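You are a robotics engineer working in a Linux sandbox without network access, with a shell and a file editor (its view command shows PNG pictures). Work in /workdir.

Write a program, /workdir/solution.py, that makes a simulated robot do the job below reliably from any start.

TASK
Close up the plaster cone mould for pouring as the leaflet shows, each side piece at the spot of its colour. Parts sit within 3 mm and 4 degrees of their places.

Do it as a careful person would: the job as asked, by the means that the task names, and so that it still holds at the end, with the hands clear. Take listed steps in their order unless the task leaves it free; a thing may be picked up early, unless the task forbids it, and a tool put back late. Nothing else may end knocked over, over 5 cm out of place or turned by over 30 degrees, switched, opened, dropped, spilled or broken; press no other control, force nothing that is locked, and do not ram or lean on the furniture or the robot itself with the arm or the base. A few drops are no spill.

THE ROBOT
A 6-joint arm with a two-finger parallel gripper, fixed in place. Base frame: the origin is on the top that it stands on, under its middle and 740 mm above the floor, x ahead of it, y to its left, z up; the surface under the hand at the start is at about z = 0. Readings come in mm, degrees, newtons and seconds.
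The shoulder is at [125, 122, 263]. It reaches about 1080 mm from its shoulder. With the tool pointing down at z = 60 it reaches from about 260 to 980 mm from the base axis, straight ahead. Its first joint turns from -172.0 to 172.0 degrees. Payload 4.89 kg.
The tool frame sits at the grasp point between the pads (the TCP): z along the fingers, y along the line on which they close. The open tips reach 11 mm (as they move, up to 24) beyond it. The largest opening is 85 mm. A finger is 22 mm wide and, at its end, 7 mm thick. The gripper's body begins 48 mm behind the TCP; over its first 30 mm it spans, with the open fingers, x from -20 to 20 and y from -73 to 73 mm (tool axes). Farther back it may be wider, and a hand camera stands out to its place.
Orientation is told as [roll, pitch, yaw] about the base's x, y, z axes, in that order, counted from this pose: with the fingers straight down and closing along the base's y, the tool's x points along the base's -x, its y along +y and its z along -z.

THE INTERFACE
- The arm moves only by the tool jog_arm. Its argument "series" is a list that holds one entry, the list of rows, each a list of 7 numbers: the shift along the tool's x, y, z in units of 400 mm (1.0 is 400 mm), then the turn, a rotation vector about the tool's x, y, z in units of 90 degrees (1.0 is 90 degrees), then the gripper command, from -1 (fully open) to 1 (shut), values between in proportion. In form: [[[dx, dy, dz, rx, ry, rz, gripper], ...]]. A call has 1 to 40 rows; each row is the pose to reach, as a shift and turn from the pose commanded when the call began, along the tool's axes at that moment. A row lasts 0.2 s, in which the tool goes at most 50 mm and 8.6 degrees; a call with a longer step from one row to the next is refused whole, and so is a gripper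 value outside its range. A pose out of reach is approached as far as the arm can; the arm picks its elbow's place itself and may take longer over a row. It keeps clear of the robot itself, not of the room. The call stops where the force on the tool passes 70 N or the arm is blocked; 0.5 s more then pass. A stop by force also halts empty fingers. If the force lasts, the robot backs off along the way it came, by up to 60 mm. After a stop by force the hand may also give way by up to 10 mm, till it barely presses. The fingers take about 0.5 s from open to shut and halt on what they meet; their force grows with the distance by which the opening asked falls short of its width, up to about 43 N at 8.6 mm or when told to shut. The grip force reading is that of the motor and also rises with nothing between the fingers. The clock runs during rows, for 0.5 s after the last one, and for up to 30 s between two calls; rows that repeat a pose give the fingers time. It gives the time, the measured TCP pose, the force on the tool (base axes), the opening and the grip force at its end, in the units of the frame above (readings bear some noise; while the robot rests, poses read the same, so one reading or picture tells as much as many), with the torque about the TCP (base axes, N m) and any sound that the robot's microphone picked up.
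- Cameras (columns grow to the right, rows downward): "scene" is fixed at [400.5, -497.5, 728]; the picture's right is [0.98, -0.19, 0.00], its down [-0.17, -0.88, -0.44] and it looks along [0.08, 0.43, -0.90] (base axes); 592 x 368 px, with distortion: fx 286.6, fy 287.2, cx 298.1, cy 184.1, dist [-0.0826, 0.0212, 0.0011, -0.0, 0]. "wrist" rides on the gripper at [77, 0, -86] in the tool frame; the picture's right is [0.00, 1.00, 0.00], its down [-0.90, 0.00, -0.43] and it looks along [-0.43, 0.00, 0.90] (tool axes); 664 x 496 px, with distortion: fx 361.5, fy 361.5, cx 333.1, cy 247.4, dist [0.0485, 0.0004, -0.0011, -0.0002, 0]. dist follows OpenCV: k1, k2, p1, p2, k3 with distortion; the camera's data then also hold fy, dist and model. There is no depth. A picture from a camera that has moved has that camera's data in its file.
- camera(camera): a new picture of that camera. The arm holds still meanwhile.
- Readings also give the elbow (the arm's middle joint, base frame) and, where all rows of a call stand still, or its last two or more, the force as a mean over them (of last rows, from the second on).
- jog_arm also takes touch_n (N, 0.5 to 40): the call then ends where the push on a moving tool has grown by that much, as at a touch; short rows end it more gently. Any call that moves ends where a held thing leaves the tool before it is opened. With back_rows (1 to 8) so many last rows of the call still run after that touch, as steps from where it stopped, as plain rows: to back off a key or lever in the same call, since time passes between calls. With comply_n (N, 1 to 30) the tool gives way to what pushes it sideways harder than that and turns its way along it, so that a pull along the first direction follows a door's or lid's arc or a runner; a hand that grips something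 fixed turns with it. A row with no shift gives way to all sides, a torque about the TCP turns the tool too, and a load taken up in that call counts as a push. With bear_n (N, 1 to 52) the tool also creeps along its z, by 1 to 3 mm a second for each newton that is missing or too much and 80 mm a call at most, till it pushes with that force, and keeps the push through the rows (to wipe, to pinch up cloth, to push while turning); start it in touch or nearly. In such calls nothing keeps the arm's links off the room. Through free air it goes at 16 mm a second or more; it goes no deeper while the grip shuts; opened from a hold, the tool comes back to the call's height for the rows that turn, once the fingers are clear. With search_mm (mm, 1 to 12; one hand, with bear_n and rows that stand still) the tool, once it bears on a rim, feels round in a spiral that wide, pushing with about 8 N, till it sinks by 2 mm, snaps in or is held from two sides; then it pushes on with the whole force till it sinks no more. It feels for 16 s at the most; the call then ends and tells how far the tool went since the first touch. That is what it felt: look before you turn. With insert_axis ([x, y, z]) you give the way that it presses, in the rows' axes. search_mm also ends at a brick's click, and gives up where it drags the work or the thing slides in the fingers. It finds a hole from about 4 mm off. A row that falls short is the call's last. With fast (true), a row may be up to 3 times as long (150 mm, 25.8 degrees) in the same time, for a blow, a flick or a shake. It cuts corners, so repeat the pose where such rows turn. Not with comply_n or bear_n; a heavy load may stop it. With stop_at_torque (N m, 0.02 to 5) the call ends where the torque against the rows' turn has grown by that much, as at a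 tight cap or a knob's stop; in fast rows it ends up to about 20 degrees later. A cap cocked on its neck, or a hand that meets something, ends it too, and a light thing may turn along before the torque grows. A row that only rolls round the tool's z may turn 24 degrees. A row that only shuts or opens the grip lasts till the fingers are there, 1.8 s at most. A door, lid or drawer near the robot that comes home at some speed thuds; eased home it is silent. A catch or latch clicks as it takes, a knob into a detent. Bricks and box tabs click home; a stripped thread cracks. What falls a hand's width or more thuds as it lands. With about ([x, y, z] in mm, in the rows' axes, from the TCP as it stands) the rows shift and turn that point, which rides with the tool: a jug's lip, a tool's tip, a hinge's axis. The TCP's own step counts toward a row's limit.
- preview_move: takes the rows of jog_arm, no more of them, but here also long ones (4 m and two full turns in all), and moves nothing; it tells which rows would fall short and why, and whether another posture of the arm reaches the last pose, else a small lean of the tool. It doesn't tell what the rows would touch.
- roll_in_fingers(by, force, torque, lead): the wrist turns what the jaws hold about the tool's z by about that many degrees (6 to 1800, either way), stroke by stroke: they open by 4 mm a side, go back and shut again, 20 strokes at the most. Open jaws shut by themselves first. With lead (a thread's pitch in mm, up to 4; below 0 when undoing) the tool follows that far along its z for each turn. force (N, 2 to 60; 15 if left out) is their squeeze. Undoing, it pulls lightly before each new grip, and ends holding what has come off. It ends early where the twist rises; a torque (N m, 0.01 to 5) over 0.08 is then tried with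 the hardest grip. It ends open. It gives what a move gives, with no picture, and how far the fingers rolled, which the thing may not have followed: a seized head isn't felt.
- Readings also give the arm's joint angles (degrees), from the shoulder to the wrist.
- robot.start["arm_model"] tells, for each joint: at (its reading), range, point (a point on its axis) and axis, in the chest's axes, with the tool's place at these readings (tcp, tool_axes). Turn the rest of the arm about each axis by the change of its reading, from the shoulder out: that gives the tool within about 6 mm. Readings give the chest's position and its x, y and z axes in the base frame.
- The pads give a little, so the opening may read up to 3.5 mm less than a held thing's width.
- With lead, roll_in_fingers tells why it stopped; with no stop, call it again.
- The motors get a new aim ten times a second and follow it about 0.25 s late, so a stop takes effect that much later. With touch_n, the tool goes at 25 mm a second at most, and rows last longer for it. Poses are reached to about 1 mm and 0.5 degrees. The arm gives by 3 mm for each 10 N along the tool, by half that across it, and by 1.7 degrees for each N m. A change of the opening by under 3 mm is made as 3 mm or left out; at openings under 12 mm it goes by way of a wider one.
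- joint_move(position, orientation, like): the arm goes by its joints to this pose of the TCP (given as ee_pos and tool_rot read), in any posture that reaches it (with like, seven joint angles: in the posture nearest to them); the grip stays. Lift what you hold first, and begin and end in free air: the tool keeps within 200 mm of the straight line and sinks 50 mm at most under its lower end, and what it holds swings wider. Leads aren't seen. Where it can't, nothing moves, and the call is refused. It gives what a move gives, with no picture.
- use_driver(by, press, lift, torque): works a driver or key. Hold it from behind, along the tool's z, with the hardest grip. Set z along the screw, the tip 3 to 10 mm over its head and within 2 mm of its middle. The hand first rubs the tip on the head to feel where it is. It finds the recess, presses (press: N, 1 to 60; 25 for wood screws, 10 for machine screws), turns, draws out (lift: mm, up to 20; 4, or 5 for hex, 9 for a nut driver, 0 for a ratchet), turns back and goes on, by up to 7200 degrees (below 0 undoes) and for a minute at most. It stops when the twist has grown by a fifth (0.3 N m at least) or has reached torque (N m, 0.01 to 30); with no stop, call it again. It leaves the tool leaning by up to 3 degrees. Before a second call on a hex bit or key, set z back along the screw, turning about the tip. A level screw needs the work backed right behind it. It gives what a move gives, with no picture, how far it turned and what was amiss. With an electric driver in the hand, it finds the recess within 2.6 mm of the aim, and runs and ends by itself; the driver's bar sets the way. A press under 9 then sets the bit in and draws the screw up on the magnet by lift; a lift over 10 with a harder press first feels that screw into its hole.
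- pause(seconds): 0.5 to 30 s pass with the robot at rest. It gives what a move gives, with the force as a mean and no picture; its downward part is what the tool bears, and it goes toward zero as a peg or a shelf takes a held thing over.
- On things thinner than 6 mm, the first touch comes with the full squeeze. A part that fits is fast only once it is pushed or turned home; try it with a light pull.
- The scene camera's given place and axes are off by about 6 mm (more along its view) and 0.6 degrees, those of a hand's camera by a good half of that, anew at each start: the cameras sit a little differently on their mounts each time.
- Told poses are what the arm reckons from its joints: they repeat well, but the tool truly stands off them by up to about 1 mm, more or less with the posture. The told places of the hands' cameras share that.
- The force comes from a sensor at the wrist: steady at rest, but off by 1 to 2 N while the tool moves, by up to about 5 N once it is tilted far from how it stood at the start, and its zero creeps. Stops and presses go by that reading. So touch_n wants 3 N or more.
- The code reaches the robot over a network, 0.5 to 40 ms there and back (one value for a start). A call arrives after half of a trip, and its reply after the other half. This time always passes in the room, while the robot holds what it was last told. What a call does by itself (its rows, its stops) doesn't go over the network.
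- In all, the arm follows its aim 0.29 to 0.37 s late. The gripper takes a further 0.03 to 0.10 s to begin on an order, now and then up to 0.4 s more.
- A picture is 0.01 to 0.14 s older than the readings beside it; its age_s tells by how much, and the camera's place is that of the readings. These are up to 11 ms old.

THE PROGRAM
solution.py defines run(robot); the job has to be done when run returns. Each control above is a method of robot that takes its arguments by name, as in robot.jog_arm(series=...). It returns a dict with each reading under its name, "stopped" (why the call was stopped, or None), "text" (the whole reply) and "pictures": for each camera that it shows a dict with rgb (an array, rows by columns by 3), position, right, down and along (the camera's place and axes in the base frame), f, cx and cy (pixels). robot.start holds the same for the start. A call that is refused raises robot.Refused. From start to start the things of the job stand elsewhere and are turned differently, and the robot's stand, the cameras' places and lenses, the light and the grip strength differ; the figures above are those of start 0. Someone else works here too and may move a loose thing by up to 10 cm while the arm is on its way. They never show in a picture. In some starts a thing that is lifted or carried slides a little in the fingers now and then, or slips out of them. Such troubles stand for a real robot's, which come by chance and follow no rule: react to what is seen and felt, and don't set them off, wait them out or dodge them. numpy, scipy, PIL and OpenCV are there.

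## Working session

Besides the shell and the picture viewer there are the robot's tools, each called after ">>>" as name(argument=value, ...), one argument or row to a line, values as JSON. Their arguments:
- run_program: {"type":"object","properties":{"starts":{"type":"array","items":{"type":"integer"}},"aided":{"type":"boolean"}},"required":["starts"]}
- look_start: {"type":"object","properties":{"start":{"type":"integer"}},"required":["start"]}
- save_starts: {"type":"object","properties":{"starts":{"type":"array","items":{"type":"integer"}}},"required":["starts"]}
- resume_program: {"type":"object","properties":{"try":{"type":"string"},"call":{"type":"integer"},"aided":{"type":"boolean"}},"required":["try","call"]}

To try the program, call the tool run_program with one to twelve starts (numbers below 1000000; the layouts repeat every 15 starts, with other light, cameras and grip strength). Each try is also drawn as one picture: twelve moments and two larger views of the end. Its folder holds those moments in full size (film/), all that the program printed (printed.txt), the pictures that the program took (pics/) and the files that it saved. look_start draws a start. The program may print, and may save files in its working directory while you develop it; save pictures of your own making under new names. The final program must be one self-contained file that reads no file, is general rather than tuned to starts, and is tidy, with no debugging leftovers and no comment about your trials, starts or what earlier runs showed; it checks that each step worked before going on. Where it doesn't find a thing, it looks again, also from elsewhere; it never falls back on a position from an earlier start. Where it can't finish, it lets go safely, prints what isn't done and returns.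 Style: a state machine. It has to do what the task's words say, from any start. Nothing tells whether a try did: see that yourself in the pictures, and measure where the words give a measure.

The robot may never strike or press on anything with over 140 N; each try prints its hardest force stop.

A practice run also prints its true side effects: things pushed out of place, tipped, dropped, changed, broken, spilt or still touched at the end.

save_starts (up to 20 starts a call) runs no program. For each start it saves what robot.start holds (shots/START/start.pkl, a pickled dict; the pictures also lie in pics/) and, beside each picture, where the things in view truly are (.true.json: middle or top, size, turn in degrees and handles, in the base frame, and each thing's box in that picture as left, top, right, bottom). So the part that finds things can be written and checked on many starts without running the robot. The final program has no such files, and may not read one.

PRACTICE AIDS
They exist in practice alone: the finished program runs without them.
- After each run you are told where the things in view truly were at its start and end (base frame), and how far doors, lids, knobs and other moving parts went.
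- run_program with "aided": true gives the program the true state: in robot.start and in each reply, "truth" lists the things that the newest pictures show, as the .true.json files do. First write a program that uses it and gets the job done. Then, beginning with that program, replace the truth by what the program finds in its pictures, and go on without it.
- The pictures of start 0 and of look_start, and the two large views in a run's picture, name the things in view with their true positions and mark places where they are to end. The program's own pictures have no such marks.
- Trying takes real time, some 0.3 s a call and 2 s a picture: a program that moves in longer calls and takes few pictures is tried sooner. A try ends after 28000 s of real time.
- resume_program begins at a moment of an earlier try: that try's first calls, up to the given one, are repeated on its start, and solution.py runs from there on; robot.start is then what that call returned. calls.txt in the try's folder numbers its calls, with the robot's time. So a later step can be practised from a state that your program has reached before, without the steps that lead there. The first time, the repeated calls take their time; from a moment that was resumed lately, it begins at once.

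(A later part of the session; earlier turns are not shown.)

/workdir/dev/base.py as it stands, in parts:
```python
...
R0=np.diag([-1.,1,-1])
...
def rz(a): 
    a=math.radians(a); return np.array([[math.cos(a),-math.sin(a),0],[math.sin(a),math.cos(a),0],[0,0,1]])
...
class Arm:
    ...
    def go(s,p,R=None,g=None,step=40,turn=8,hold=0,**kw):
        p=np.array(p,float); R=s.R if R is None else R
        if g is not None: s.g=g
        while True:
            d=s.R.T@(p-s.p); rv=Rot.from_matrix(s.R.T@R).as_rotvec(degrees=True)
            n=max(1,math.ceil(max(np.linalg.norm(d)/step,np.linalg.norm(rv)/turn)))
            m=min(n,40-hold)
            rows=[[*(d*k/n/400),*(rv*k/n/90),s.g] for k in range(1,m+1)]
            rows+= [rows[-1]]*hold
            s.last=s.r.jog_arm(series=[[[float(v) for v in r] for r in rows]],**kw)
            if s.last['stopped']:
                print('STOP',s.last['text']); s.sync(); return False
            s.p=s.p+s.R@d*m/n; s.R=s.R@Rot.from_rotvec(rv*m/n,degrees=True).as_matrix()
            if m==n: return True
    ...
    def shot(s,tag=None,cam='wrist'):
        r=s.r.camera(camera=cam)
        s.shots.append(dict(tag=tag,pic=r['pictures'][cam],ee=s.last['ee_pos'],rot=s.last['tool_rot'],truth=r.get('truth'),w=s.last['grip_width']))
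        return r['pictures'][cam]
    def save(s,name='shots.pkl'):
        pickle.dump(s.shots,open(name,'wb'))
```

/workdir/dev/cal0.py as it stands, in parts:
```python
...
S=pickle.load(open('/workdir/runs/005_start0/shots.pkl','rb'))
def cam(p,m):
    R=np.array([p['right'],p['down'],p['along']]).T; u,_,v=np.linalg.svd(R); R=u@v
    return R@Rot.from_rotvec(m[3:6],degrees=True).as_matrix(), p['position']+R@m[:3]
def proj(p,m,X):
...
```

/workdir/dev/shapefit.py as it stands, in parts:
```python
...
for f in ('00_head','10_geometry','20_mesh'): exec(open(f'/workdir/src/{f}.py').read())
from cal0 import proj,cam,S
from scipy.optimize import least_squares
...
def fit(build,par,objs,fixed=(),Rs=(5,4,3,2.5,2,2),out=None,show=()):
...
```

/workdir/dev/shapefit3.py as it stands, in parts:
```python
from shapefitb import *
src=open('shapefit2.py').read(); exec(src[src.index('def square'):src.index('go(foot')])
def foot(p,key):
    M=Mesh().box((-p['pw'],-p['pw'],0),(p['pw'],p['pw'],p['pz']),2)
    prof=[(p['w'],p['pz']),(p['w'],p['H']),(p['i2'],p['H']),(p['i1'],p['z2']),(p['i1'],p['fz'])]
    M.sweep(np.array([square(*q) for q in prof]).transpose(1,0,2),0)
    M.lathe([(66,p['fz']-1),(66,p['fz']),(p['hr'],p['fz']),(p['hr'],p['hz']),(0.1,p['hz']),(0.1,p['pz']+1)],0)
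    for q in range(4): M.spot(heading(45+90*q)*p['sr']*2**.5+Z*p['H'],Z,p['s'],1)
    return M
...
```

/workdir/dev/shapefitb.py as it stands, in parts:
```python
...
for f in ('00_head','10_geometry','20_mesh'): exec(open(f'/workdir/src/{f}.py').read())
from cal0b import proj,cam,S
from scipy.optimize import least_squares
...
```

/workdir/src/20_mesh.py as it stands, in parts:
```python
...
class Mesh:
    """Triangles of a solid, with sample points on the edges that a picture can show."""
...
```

```bash
cd /workdir; head -36 runs/007_start12/printed.txt | cut -c1-150; grep -n "leant" runs/00[567]*/printed.txt; tail -12 runs/007_start12/calls.txt; python3 - <<'E'
import cv2,glob,numpy as np
f=sorted(glob.glob('runs/007_start12/film/*.png')); print(f, cv2.imread(f[0]).shape)
t=[cv2.imread(f[i]) for i in (0,2,6,7,9,11)]
t=[cv2.resize((255*(x/255.)**.7).astype(np.uint8),(640,400)) for x in t]
cv2.imwrite('dev/img/z.png',np.vstack([np.hstack(t[:3]),np.hstack(t[3:])]))
E
```

```text
arrive [-0.6 -0.5  0.1] [-0.3  0.1 -0. ] [-0.4, 1.1, -0.3] 2.3
hold [-0.5 -0.4  0.2] [-0.3  0.1 -0. ] [-0.2, 1.0, -0.3] 3.4
hold [-0.5 -0.4  0.2] [-0.3  0.1 -0. ] [-0.5, 1.2, -0.1] 4.5
hold [-0.5 -0.4  0.2] [-0.3  0.1 -0. ] [-0.5, 1.2, -0.3] 5.6
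[0.3, 0, 0] [ 0.2 -0.5  0.1] [-0.3  0.1 -0. ] [-0.8, 1.0, -0.4] 6.5
[0.3, 0, 0] [ 0.  -0.6  0.1] [-0.3  0.1 -0. ] [-0.6, 1.2, -0.3] 7.4
[0.3, 0, 0] [-0.3 -0.6  0.1] [-0.3  0.1 -0. ] [-0.9, 1.3, 0.0] 8.3
[0.3, 0, 0] [0.3 0.2 0.2] [-0.3  0.1 -0. ] [-1.1, 0.7, -0.2] 9.2
[-0.3, 0, 0] [0.5 0.2 0.2] [-0.3  0.1 -0. ] [-1.1, 0.7, -0.3] 10.1
[-0.3, 0, 0] [-0.1  0.2  0.2] [-0.3  0.1 -0. ] [-0.5, 1.1, -0.4] 11.0
[-0.3, 0, 0] [0.1 0.2 0.2] [-0.3  0.1 -0. ] [-0.2, 1.2, -0.4] 11.9
[-0.3, 0, 0] [0.4 0.2 0.2] [-0.3  0.1 -0. ] [-0.6, 1.0, -0.4] 12.8
[0, 0.3, 0] [ 0.4 -0.1  0.2] [-0.3  0.1 -0. ] [-0.5, 1.2, -0.6] 13.7
[0, 0.3, 0] [ 0.4 -0.4  0.2] [-0.3  0.1 -0. ] [-0.6, 1.2, -0.4] 14.6
[0, 0.3, 0] [-0.2  0.3  0.4] [-0.3  0.1 -0. ] [-0.4, 0.8, -0.2] 15.4
[0, -1, 0] [-0.3  0.2  0.1] [-0.3  0.1 -0. ] [-0.6, 1.2, -0.5] 16.3
[0, -1, 0] [-0.4  0.2  0.2] [-0.3  0.1 -0. ] [-0.4, 1.3, -0.5] 17.2
[0, 0, -0.5] [-0.4  0.2  0.7] [-0.3  0.1 -0. ] [-0.4, 1.0, -0.5] 18.1
[0, 0, -0.5] [-0.4  0.1 -0.1] [-0.3  0.1 -0. ] [-0.6, 0.9, -0.1] 19.0
[0, 0, -0.5] [-0.4  0.1  0.4] [-0.3  0.1 -0. ] [-0.5, 0.9, 0.2] 19.9
[0, 0, -20] [-0.4  0.1  0.6] [-0.3  0.1 -0. ] [-0.5, 1.0, 0.5] 20.8
[0, 0, 20] [-0.3  0.3  0.1] [-0.3  0.  -0. ] [-0.4, 1.0, -1.0] 21.7
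[20, 0, 0] [-0.2  0.6  0.4] [-0.3  0.2 -0. ] [-0.1, 0.9, -0.1] 22.6
[-20, 0, 0] [ 0.  -0.3  0.6] [-0.3  0.  -0. ] [-0.3, 0.6, -0.2] 23.5
hold [-0.2 -0.   0.7] [-0.3  0.1 -0. ] [-0.2, 0.8, -0.2] 25.0
STOP t: 28.3
ee_pos: [483.9, -377.3, 43.9]
tool_rot: [0.2, 0.1, -30.0]
wrist_force: [-2.1, 1.4, 3.3]
torque: [-0.13, -0.04, -0.01]
grip_width: 0.0
grip_force: 0.1
joint angles: [-55.4, 34.1, 0.0, 112.8, 146.8, 89.9, -25.4]
elbow: [201.0, -192.0, 615.0]
joints allow a turn about the tool's z of: [200.0, -150.0]
the upper arm leant on something, up to 6 N
runs/005_start0/printed.txt:19:the upper arm leant on something, up to 24 N
runs/005_start0/printed.txt:35:the upper arm leant on something, up to 62 N
runs/005_start0/printed.txt:52:the upper arm leant on something, up to 74 N
runs/006_start13/printed.txt:11:the forearm leant on something, up to 30 N
runs/007_start12/printed.txt:36:the upper arm leant on something, up to 6 N
runs/007_start12/printed.txt:51:the upper arm leant on something, up to 6 N
26 26.3 s jog_arm
27 28.3 s jog_arm
28 29.4 s pause
29 30.9 s jog_arm
30 30.9 s preview_move
31 32.7 s jog_arm
32 39.4 s jog_arm
33 41.1 s jog_arm
34 43.0 s jog_arm
35 45.9 s jog_arm
36 48.2 s jog_arm
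37 48.2 s camera
['runs/007_start12/film/00_0s.png', 'runs/007_start12/film/01_6s.png', 'runs/007_start12/film/02_6s.png', 'runs/007_start12/film/03_11s.png', 'runs/007_start12/film/04_16s.png', 'runs/007_start12/film/05_22s.png', 'runs/007_start12/film/06_22s.png', 'runs/007_start12/film/07_28s.png', 'runs/007_start12/film/08_39s.png', 'runs/007_start12/film/09_46s.png', 'runs/007_start12/film/10_46s.png', 'runs/007_start12/film/11_48s.png'] (400, 640, 3)
```

View /workdir/dev/img/z.png

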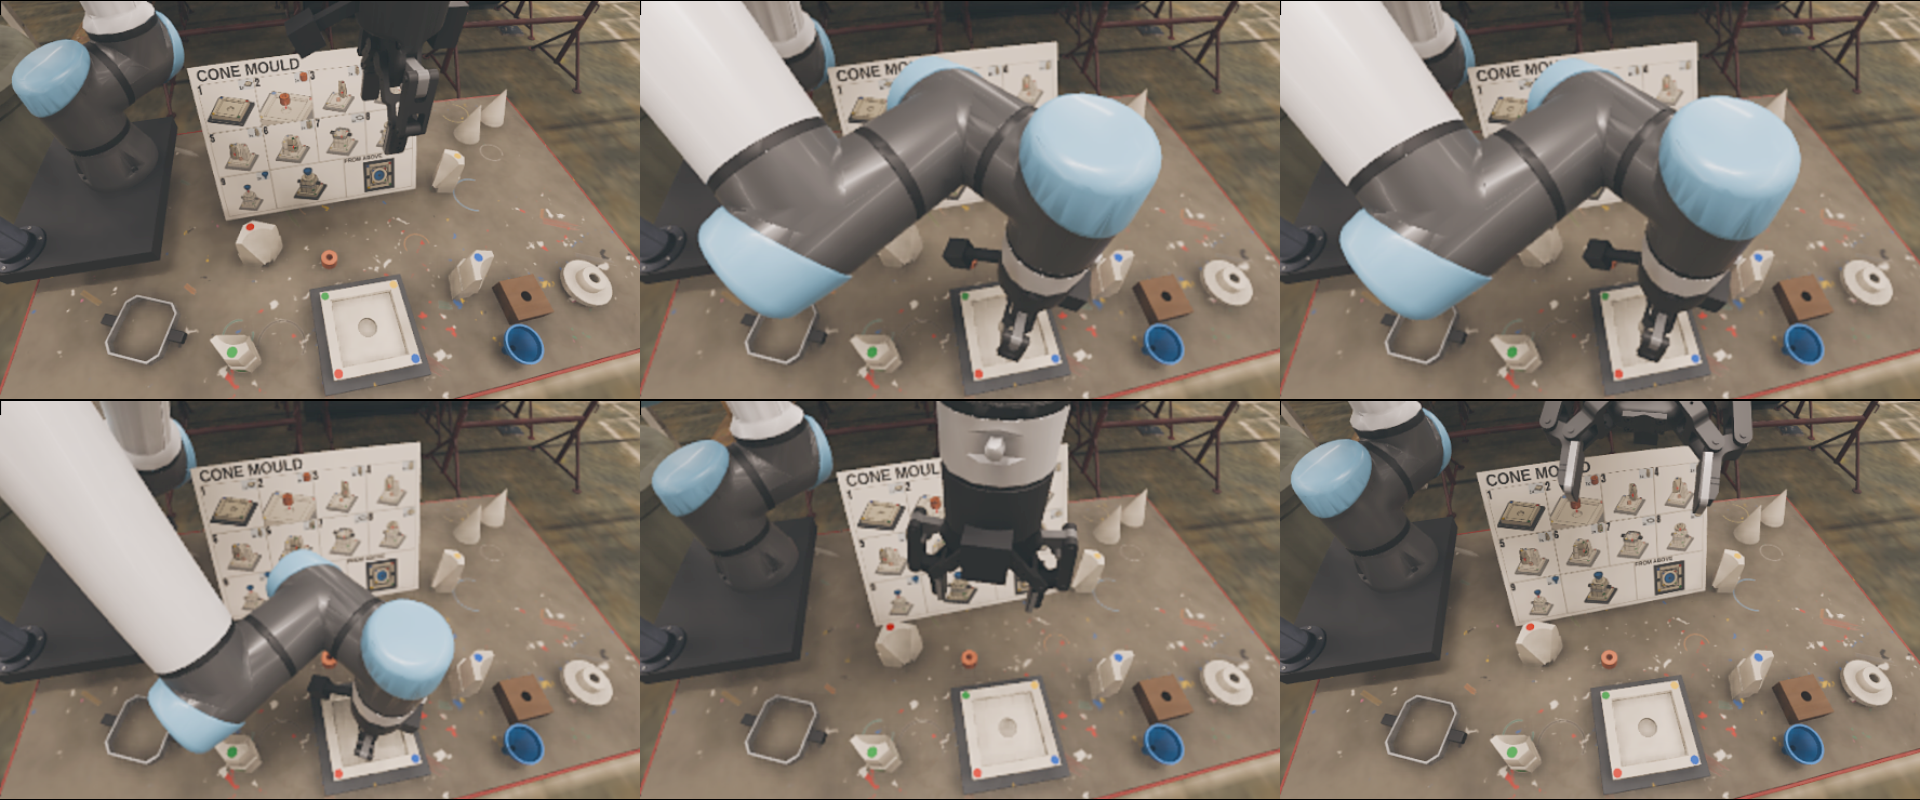

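```bash
cd /workdir/dev; sed -e 's#runs/005_start0#runs/004_start0#' cal0.py > cal0c.py; sed -e 's/from cal0 /from cal0c /' shapefit.py > shapefitc.py; cat > shapefit4.py <<'E'
from shapefitc import *
def leaf(p,key):
    w=p['w']; f=np.array([[-w,p['v0'],p['z0']],[w,p['v0'],p['z0']],[w,p['v1'],p['z1']],[-w,p['v1'],p['z1']]])
    return Mesh().add(f,[[0,1,2,3]],0)
par=dict(w=210,v0=-96,z0=1,v1=38,z1=265)
fit(leaf,par,[('l',[437,-30,8],range(10))],Rs=(30,25,20,15,10,8,6,4,3),fixed=('v0',),out='img/t.png',show=(0,1,3))
a=cv2.imread('img/t.png')
import glob
b=[cv2.resize(cv2.imread('/workdir/shots/%d/pics/000_%s.png'%k),(600,420)) for k in ((4,'wrist'),(11,'wrist'),(1,'scene'))]
cv2.imwrite('img/z.png',np.vstack([a,np.hstack(b)]))
E
python3 shapefit4.py
```

```text
{'w': 210.26, 'v0': -96.0, 'z0': 4.99, 'v1': 53.99, 'z1': 265.37} med 0.208
[[436.93 -30.81   7.7    0.  ]]
```

View /workdir/dev/img/z.png

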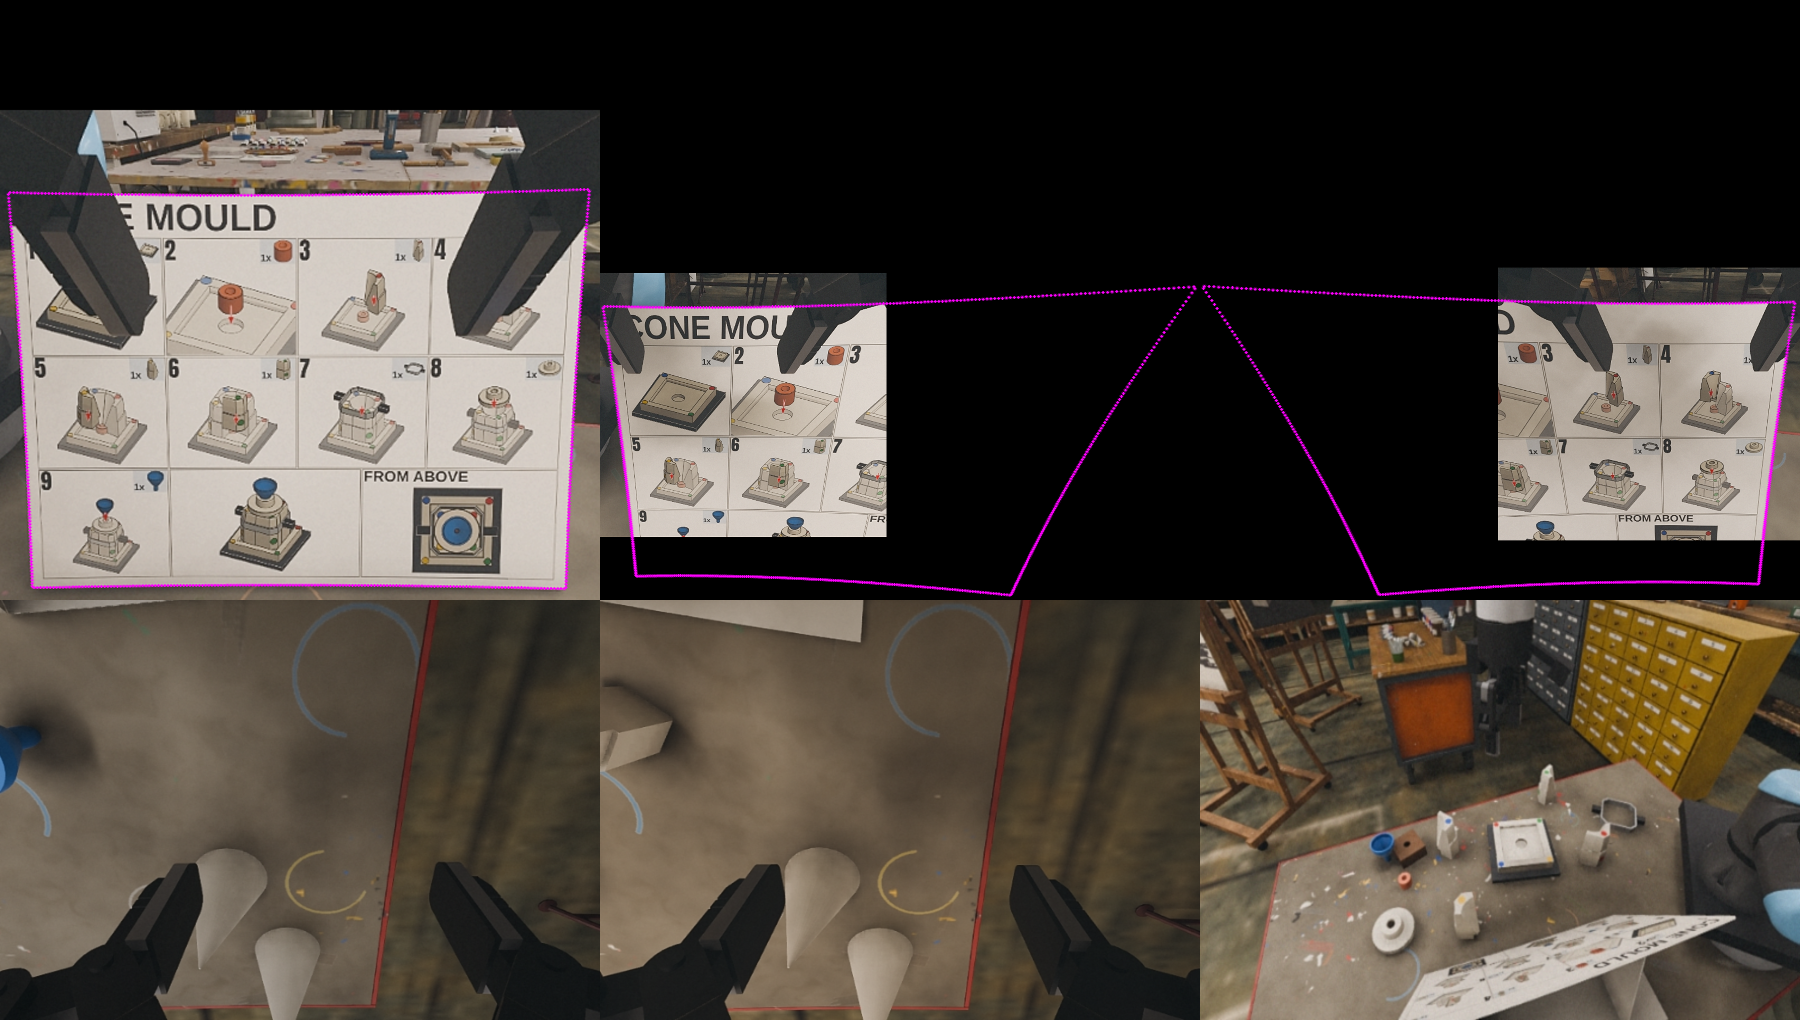

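```bash
cd /workdir; cat > dev/ex5.py <<'E'
def run(robot):
    a=Arm(robot)
    a.go([a.p[0],a.p[1],340]); 
    def at(b): return np.array([60+450*math.cos(math.radians(b)),450*math.sin(math.radians(b)),340]),rz(b)@R0
    a.go(*at(0))
    for b in range(-10,-101,-10):
        a.go(*at(b),step=15)
        print(b,a.last['joint angles'][0],[l for l in a.last['text'].split('\n') if 'leant' in l or 'press' in l])
    for b in range(-90,-9,40): a.go(*at(b),step=30)
    a.go([330,-330,340],rz(60)@R0)
E
cat dev/base.py dev/ex5.py > solution.py
```

```text
(no output)
```

>>> run_program(
  starts=[0,4,14],
)

```text
start 0: the program ran to its end; ended at 30 s after 16 calls; force stops 0; side effects: none; picture: runs/008_start0/film.png
truly, at the start (base frame, mm): mould foot middle [436.0, -413.0, 18.0], turned -173.0 degrees; mould tip insert middle [771.0, -205.0, 12.0], turned -60.0 degrees; red spotted mould piece middle [269.0, -304.0, 48.0], turned -79.0 degrees; blue spotted mould piece middle [596.0, -445.0, 48.0], turned -45.0 degrees; yellow spotted mould piece middle [690.0, -259.0, 48.0], turned -152.0 degrees; green spotted mould piece middle [290.0, -435.0, 48.0], turned -153.0 degrees; mould hoop middle [91.0, -403.0, 9.0], turned -49.0 degrees; mould cover middle [926.0, -334.0, 18.0], turned -109.0 degrees; pouring funnel middle [602.0, -262.0, 31.0], turned 98.0 degrees; leaflet middle [437.0, -30.0, 133.0], turned 8.0 degrees; plaster cone cast middle [870.0, -10.0, 49.0], turned 0.0 degrees
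truly, at the end (base frame, mm): mould foot middle [436.0, -413.0, 18.0], turned -173.0 degrees; mould tip insert middle [771.0, -205.0, 12.0], turned -60.0 degrees; red spotted mould piece middle [269.0, -304.0, 48.0], turned -79.0 degrees; blue spotted mould piece middle [596.0, -445.0, 48.0], turned -45.0 degrees; yellow spotted mould piece middle [690.0, -259.0, 48.0], turned -152.0 degrees; green spotted mould piece middle [290.0, -435.0, 48.0], turned -153.0 degrees; mould hoop middle [91.0, -403.0, 9.0], turned -49.0 degrees; mould cover middle [926.0, -334.0, 18.0], turned -109.0 degrees; pouring funnel middle [602.0, -262.0, 31.0], turned 98.0 degrees; leaflet middle [429.0, -96.0, 133.0], turned 23.0 degrees
-10 -27.4 []
-20 -37.4 []
-30 -47.3 []
-40 -57.4 []
-50 -67.5 []
-60 -77.2 []
-70 -87.2 []
-80 -97.2 []
-90 -107.1 []
-100 -111.2 []

start 4: the program ran to its end; ended at 33 s after 16 calls; force stops 0; side effects: none; picture: runs/008_start4/film.png
truly, at the start (base frame, mm): mould foot middle [455.0, -359.0, 18.0], turned 4.0 degrees; mould tip insert middle [366.0, -508.0, 12.0], turned 97.0 degrees; red spotted mould piece middle [238.0, -258.0, 48.0], turned 56.0 degrees; blue spotted mould piece middle [658.0, -312.0, 48.0], turned -86.0 degrees; yellow spotted mould piece middle [570.0, -203.0, 48.0], turned -91.0 degrees; green spotted mould piece middle [290.0, -424.0, 48.0], turned -149.0 degrees; mould hoop middle [74.0, -414.0, 9.0], turned 68.0 degrees; mould cover middle [826.0, -319.0, 18.0], turned 139.0 degrees; pouring funnel middle [732.0, -136.0, 31.0], turned 9.0 degrees; plaster cone cast middle [870.0, -10.0, 49.0], turned 0.0 degrees; plaster cone cast middle [970.0, 40.0, 49.0], turned 0.0 degrees; leaflet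 middle [438.0, -44.0, 133.0], turned 6.0 degrees
truly, at the end (base frame, mm): mould foot middle [455.0, -359.0, 18.0], turned 4.0 degrees; mould tip insert middle [366.0, -508.0, 12.0], turned 97.0 degrees; red spotted mould piece middle [232.0, -268.0, 48.0], turned 44.0 degrees; blue spotted mould piece middle [658.0, -312.0, 48.0], turned -86.0 degrees; yellow spotted mould piece middle [570.0, -203.0, 48.0], turned -91.0 degrees; green spotted mould piece middle [290.0, -424.0, 48.0], turned -149.0 degrees; mould hoop middle [74.0, -414.0, 9.0], turned 68.0 degrees; mould cover middle [826.0, -319.0, 18.0], turned 139.0 degrees; pouring funnel middle [732.0, -136.0, 31.0], turned 9.0 degrees; leaflet middle [433.0, -104.0, 133.0], turned 20.0 degrees
-10 -27.5 []
-20 -37.4 []
-30 -47.5 []
-40 -57.4 []
-50 -67.4 []
-60 -77.3 []
-70 -87.3 []
-80 -97.3 []
-90 -107.3 []
-100 -111.2 []

start 14: the program ran to its end; ended at 30 s after 16 calls; force stops 0; side effects: none; picture: runs/008_start14/film.png
truly, at the start (base frame, mm): mould foot middle [476.0, -355.0, 18.0], turned 94.0 degrees; mould tip insert middle [241.0, -408.0, 12.0], turned -4.0 degrees; red spotted mould piece middle [274.0, -262.0, 48.0], turned -129.0 degrees; blue spotted mould piece middle [627.0, -353.0, 48.0], turned -137.0 degrees; yellow spotted mould piece middle [650.0, -205.0, 48.0], turned -54.0 degrees; green spotted mould piece middle [313.0, -418.0, 48.0], turned 63.0 degrees; mould hoop middle [102.0, -355.0, 9.0], turned -145.0 degrees; mould cover middle [889.0, -336.0, 18.0], turned -42.0 degrees; pouring funnel middle [741.0, -263.0, 31.0], turned -134.0 degrees; leaflet middle [454.0, -32.0, 133.0], turned 7.0 degrees
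truly, at the end (base frame, mm): mould foot middle [476.0, -355.0, 18.0], turned 94.0 degrees; mould tip insert middle [241.0, -408.0, 12.0], turned -4.0 degrees; red spotted mould piece middle [273.0, -264.0, 48.0], turned -130.0 degrees; blue spotted mould piece middle [627.0, -353.0, 48.0], turned -137.0 degrees; yellow spotted mould piece middle [650.0, -205.0, 48.0], turned -54.0 degrees; green spotted mould piece middle [313.0, -418.0, 48.0], turned 63.0 degrees; mould hoop middle [102.0, -355.0, 9.0], turned -145.0 degrees; mould cover middle [889.0, -336.0, 18.0], turned -42.0 degrees; pouring funnel middle [741.0, -263.0, 31.0], turned -134.0 degrees; leaflet middle [460.0, -89.0, 133.0], turned 20.0 degrees
-10 -27.5 []
-20 -37.3 []
-30 -47.4 []
-40 -57.3 []
-50 -67.3 []
-60 -77.4 []
-70 -87.3 []
-80 -97.3 []
-90 -107.4 []
-100 -111.4 []
```

```bash
cd /workdir; cat > dev/ex6.py <<'E'
def run(robot):
    a=Arm(robot)
    a.go([532,31,300]); a.go([545,31,80],hold=2)
    for d in ([0,0,0],)*2+([.3,0,0],)*5+([-.3,0,0],)*4+([0,.3,0],)*4+([0,0,-.4],)*4+([10,0,0],[-10,0,0],[0,10,0],[0,-10,0]):
        a.go(a.p+d); a.shot(a.p.copy())
    a.save()
    a.go([545,31,150]); a.go([430,120,150],g=1,hold=2)
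    for step,kw in ((1,dict(touch_n=4)),(2,dict(touch_n=4)),(4,dict(touch_n=4)),(8,dict(touch_n=4)),(1,{})):
        a.go([430,120,36],hold=1); a.go([430,120,16 if kw else 21],step=step,**kw); print(step,kw,a.last['text'].split('\n')[-1], a.last['ee_pos'],a.last['wrist_force'],a.last['stopped'])
        r=robot.pause(seconds=.5); print('   ',r['ee_pos'],r['mean force'])
    a.go([430,120,150])
E
cat dev/base.py dev/ex6.py > solution.py; sed -i "s/print('STOP',s.last\['text'\]); //" solution.py
```

```text
(no output)
```

>>> run_program(
  starts=[1],
)

```text
start 1: the program ran to its end; ended at 53 s after 66 calls; force stops 0; side effects: none; picture: runs/009_start1/film.png
truly, at the start (base frame, mm): mould foot middle [532.0, 31.0, 18.0], turned -60.0 degrees; mould tip insert middle [759.0, 230.0, 12.0], turned 133.0 degrees; red spotted mould piece middle [355.0, -22.0, 48.0], turned 95.0 degrees; blue spotted mould piece middle [715.0, 102.0, 48.0], turned 80.0 degrees; yellow spotted mould piece middle [572.0, 258.0, 48.0], turned 122.0 degrees; green spotted mould piece middle [523.0, -179.0, 48.0], turned 72.0 degrees; mould hoop middle [301.0, -191.0, 9.0], turned 4.0 degrees; mould cover middle [714.0, 331.0, 18.0], turned 6.0 degrees; pouring funnel middle [844.0, 194.0, 31.0], turned 180.0 degrees; leaflet middle [385.0, 317.0, 133.0], turned 38.0 degrees; drilled block middle [805.0, 155.0, 16.0], turned 64.0 degrees
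truly, at the end (base frame, mm): mould foot middle [532.0, 31.0, 18.0], turned -60.0 degrees; mould tip insert middle [759.0, 230.0, 12.0], turned 133.0 degrees; red spotted mould piece middle [355.0, -22.0, 48.0], turned 95.0 degrees; blue spotted mould piece middle [715.0, 102.0, 48.0], turned 80.0 degrees; yellow spotted mould piece middle [572.0, 258.0, 48.0], turned 122.0 degrees; green spotted mould piece middle [523.0, -179.0, 48.0], turned 72.0 degrees; mould hoop middle [301.0, -191.0, 9.0], turned 4.0 degrees; mould cover middle [714.0, 331.0, 18.0], turned 6.0 degrees; pouring funnel middle [844.0, 194.0, 31.0], turned 180.0 degrees; leaflet middle [385.0, 317.0, 133.0], turned 38.0 degrees; drilled block middle [805.0, 155.0, 16.0], turned 64.0 degrees
1 {'touch_n': 4} stopped in row 16: the force on the tool changed by as much as was asked; the commanded pose now lies on the row's line, as far along as the tool got [430.4, 119.8, 23.9] [0.2, 0.4, 0.9] stopped in row 16: the force on the tool changed by as much as was asked; the commanded pose now lies on the row's line, as far along as the tool got
    [430.3, 119.8, 23.9] [0.11, 0.26, 0.72]
2 {'touch_n': 4} stopped in row 9: the force on the tool changed by as much as was asked; the commanded pose now lies on the row's line, as far along as the tool got [429.4, 119.9, 24.1] [-0.2, 0.0, 1.3] stopped in row 9: the force on the tool changed by as much as was asked; the commanded pose now lies on the row's line, as far along as the tool got
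    [429.4, 119.9, 24.1] [-0.49, 0.07, 0.86]
4 {'touch_n': 4} stopped in row 5: the force on the tool changed by as much as was asked; the commanded pose now lies on the row's line, as far along as the tool got [430.0, 120.5, 23.9] [-1.0, -0.5, 2.3] stopped in row 5: the force on the tool changed by as much as was asked; the commanded pose now lies on the row's line, as far along as the tool got
    [430.1, 120.5, 23.9] [-0.47, -0.27, 0.82]
8 {'touch_n': 4} stopped in row 3: the force on the tool changed by as much as was asked; the commanded pose now lies on the row's line, as far along as the tool got [430.1, 119.5, 24.0] [-0.1, 0.3, 1.3] stopped in row 3: the force on the tool changed by as much as was asked; the commanded pose now lies on the row's line, as far along as the tool got
    [430.1, 119.5, 24.0] [-0.12, 0.09, 1.04]
1 {} chest axes: [[1.0, 0.0, 0.0001], [0.0, 1.0, 0.0], [-0.0001, 0.0, 1.0]] [430.0, 120.3, 23.9] [-1.8, 0.5, 9.9] None
    [430.0, 120.3, 23.9] [-1.85, 0.42, 10.08]
```

```bash
cd /workdir/dev; R=$(ls -d ../runs/*_start1 | tail -1 | cut -d/ -f3); sed -e "s#runs/005_start0#runs/$R#" cal0.py > cal0d.py; sed -e 's/from cal0b /from cal0d /; s/m13.npy/mz.npy/; s/^    print({k.*//' shapefitb.py > shapefitd.py; cat > t6.py <<'E'
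import numpy as np; np.save('mz.npy',np.zeros(6))
from shapefitd import *
src=open('shapefit2.py').read(); exec(src[src.index('def square'):src.index('go(foot')])
src=open('shapefit3.py').read(); exec(src[src.index('def foot'):src.index('par=')])
par=dict(pw=84.7,pz=14,w=68,H=36,i2=53,i1=50.8,z2=33,fz=28,hr=15.5,hz=20,sr=60.1,s=6.75)
_,q=fit(foot,par,[('f',[532,31,-60],[0])],Rs=(12,10,8,6,5,4,3,3,2,2),fixed=list(par),mount=True)
for i,s in enumerate(S):
    _,r=fit(foot,par,[('f',list(q[0,:3]),[i])],Rs=(3,2,2),fixed=list(par))
    print('aim',(s['tag']-S[0]['tag']).round(1),'ee',(np.array(s['ee'])-S[0]['ee']).round(1),'cam',(s['pic']['position']-S[0]['pic']['position']).round(1),'seen',(s['pic']['position']-S[0]['pic']['position']-r[0,:3]+q[0,:3])[:2].round(2),s['rot'])
E
python3 t6.py
```

```text
aim [0. 0. 0.] ee [0. 0. 0.] cam [0. 0. 0.] seen [ 0. -0.] [0.0, 0.0, -0.1]
aim [0. 0. 0.] ee [ 0.  -0.1  0. ] cam [ 0.  -0.1 -0.1] seen [0.02 0.  ] [0.0, 0.0, -0.1]
aim [0.3 0.  0. ] ee [ 0.  -0.1  0. ] cam [ 0.  -0.1 -0.1] seen [ 0.01 -0.  ] [0.0, 0.0, -0.1]
aim [0.6 0.  0. ] ee [ 0.  -0.1  0. ] cam [ 0.  -0.1 -0.1] seen [0.02 0.  ] [0.0, 0.0, -0.1]
aim [0.9 0.  0. ] ee [ 1.  -0.4 -0.3] cam [ 1.2 -0.3 -0.1] seen [ 1.04 -0.4 ] [0.0, 0.0, -0.1]
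aim [1.2 0.  0. ] ee [ 1.  -0.4 -0.2] cam [ 1.2 -0.3 -0.1] seen [ 1.03 -0.38] [0.0, 0.0, -0.1]
aim [1.5 0.  0. ] ee [ 1.8 -0.1 -0.3] cam [ 1.8 -0.3 -0.1] seen [1.85 0.06] [-0.1, 0.0, -0.1]
aim [1.2 0.  0. ] ee [ 1.  -0.3 -0.2] cam [ 1.  -0.4  0.1] seen [ 1.   -0.34] [0.0, 0.0, -0.1]
aim [0.9 0.  0. ] ee [ 0.9 -0.3 -0.2] cam [ 1.  -0.4  0.1] seen [ 0.95 -0.33] [0.0, 0.0, -0.1]
aim [0.6 0.  0. ] ee [ 0.9 -0.3 -0.2] cam [ 1.  -0.4  0.1] seen [ 0.96 -0.33] [0.0, 0.0, -0.1]
aim [0.3 0.  0. ] ee [ 0.9 -0.3 -0.2] cam [ 1.  -0.4  0.1] seen [ 0.96 -0.32] [0.0, 0.0, -0.1]
aim [0.3 0.3 0. ] ee [ 0.9 -0.3 -0.2] cam [ 1.  -0.4  0.1] seen [ 0.95 -0.32] [0.0, 0.0, -0.1]
aim [0.3 0.6 0. ] ee [ 0.6  0.6 -0.2] cam [0.7 0.7 0. ] seen [0.58 0.68] [-0.1, 0.0, -0.1]
aim [0.3 0.9 0. ] ee [ 0.6  0.6 -0.2] cam [0.7 0.7 0. ] seen [0.58 0.66] [0.0, 0.0, -0.1]
aim [0.3 1.2 0. ] ee [ 0.6  0.6 -0.3] cam [0.7 0.7 0. ] seen [0.58 0.66] [0.0, 0.0, -0.1]
aim [ 0.3  1.2 -0.4] ee [ 0.6  0.6 -0.3] cam [0.7 0.7 0. ] seen [0.58 0.66] [0.0, 0.0, -0.1]
aim [ 0.3  1.2 -0.8] ee [ 0.6  0.5 -1.3] cam [ 0.6  0.4 -1.2] seen [0.64 0.66] [0.0, 0.0, -0.1]
aim [ 0.3  1.2 -1.2] ee [ 0.6  0.5 -1.3] cam [ 0.6  0.4 -1.2] seen [0.63 0.66] [0.0, 0.0, -0.1]
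aim [ 0.3  1.2 -1.6] ee [ 0.6  0.5 -1.3] cam [ 0.6  0.4 -1.2] seen [0.64 0.67] [0.0, 0.0, -0.1]
aim [10.3  1.2 -1.6] ee [10.7  0.4 -1.8] cam [10.9  0.5 -1.3] seen [10.69  0.71] [-0.1, 0.1, -0.1]
aim [ 0.3  1.2 -1.6] ee [ 0.4  0.8 -1.5] cam [ 0.4  0.8 -1.7] seen [0.33 0.9 ] [0.0, 0.0, -0.1]
aim [ 0.3 11.2 -1.6] ee [ 0.2 10.7 -1.9] cam [ 0.  10.7 -1.7] seen [ 0.12 10.7 ] [-0.1, 0.0, -0.1]
aim [ 0.3  1.2 -1.6] ee [ 0.7  0.9 -1.7] cam [ 0.5  0.8 -1.5] seen [0.59 0.95] [0.0, 0.0, -0.1]
```

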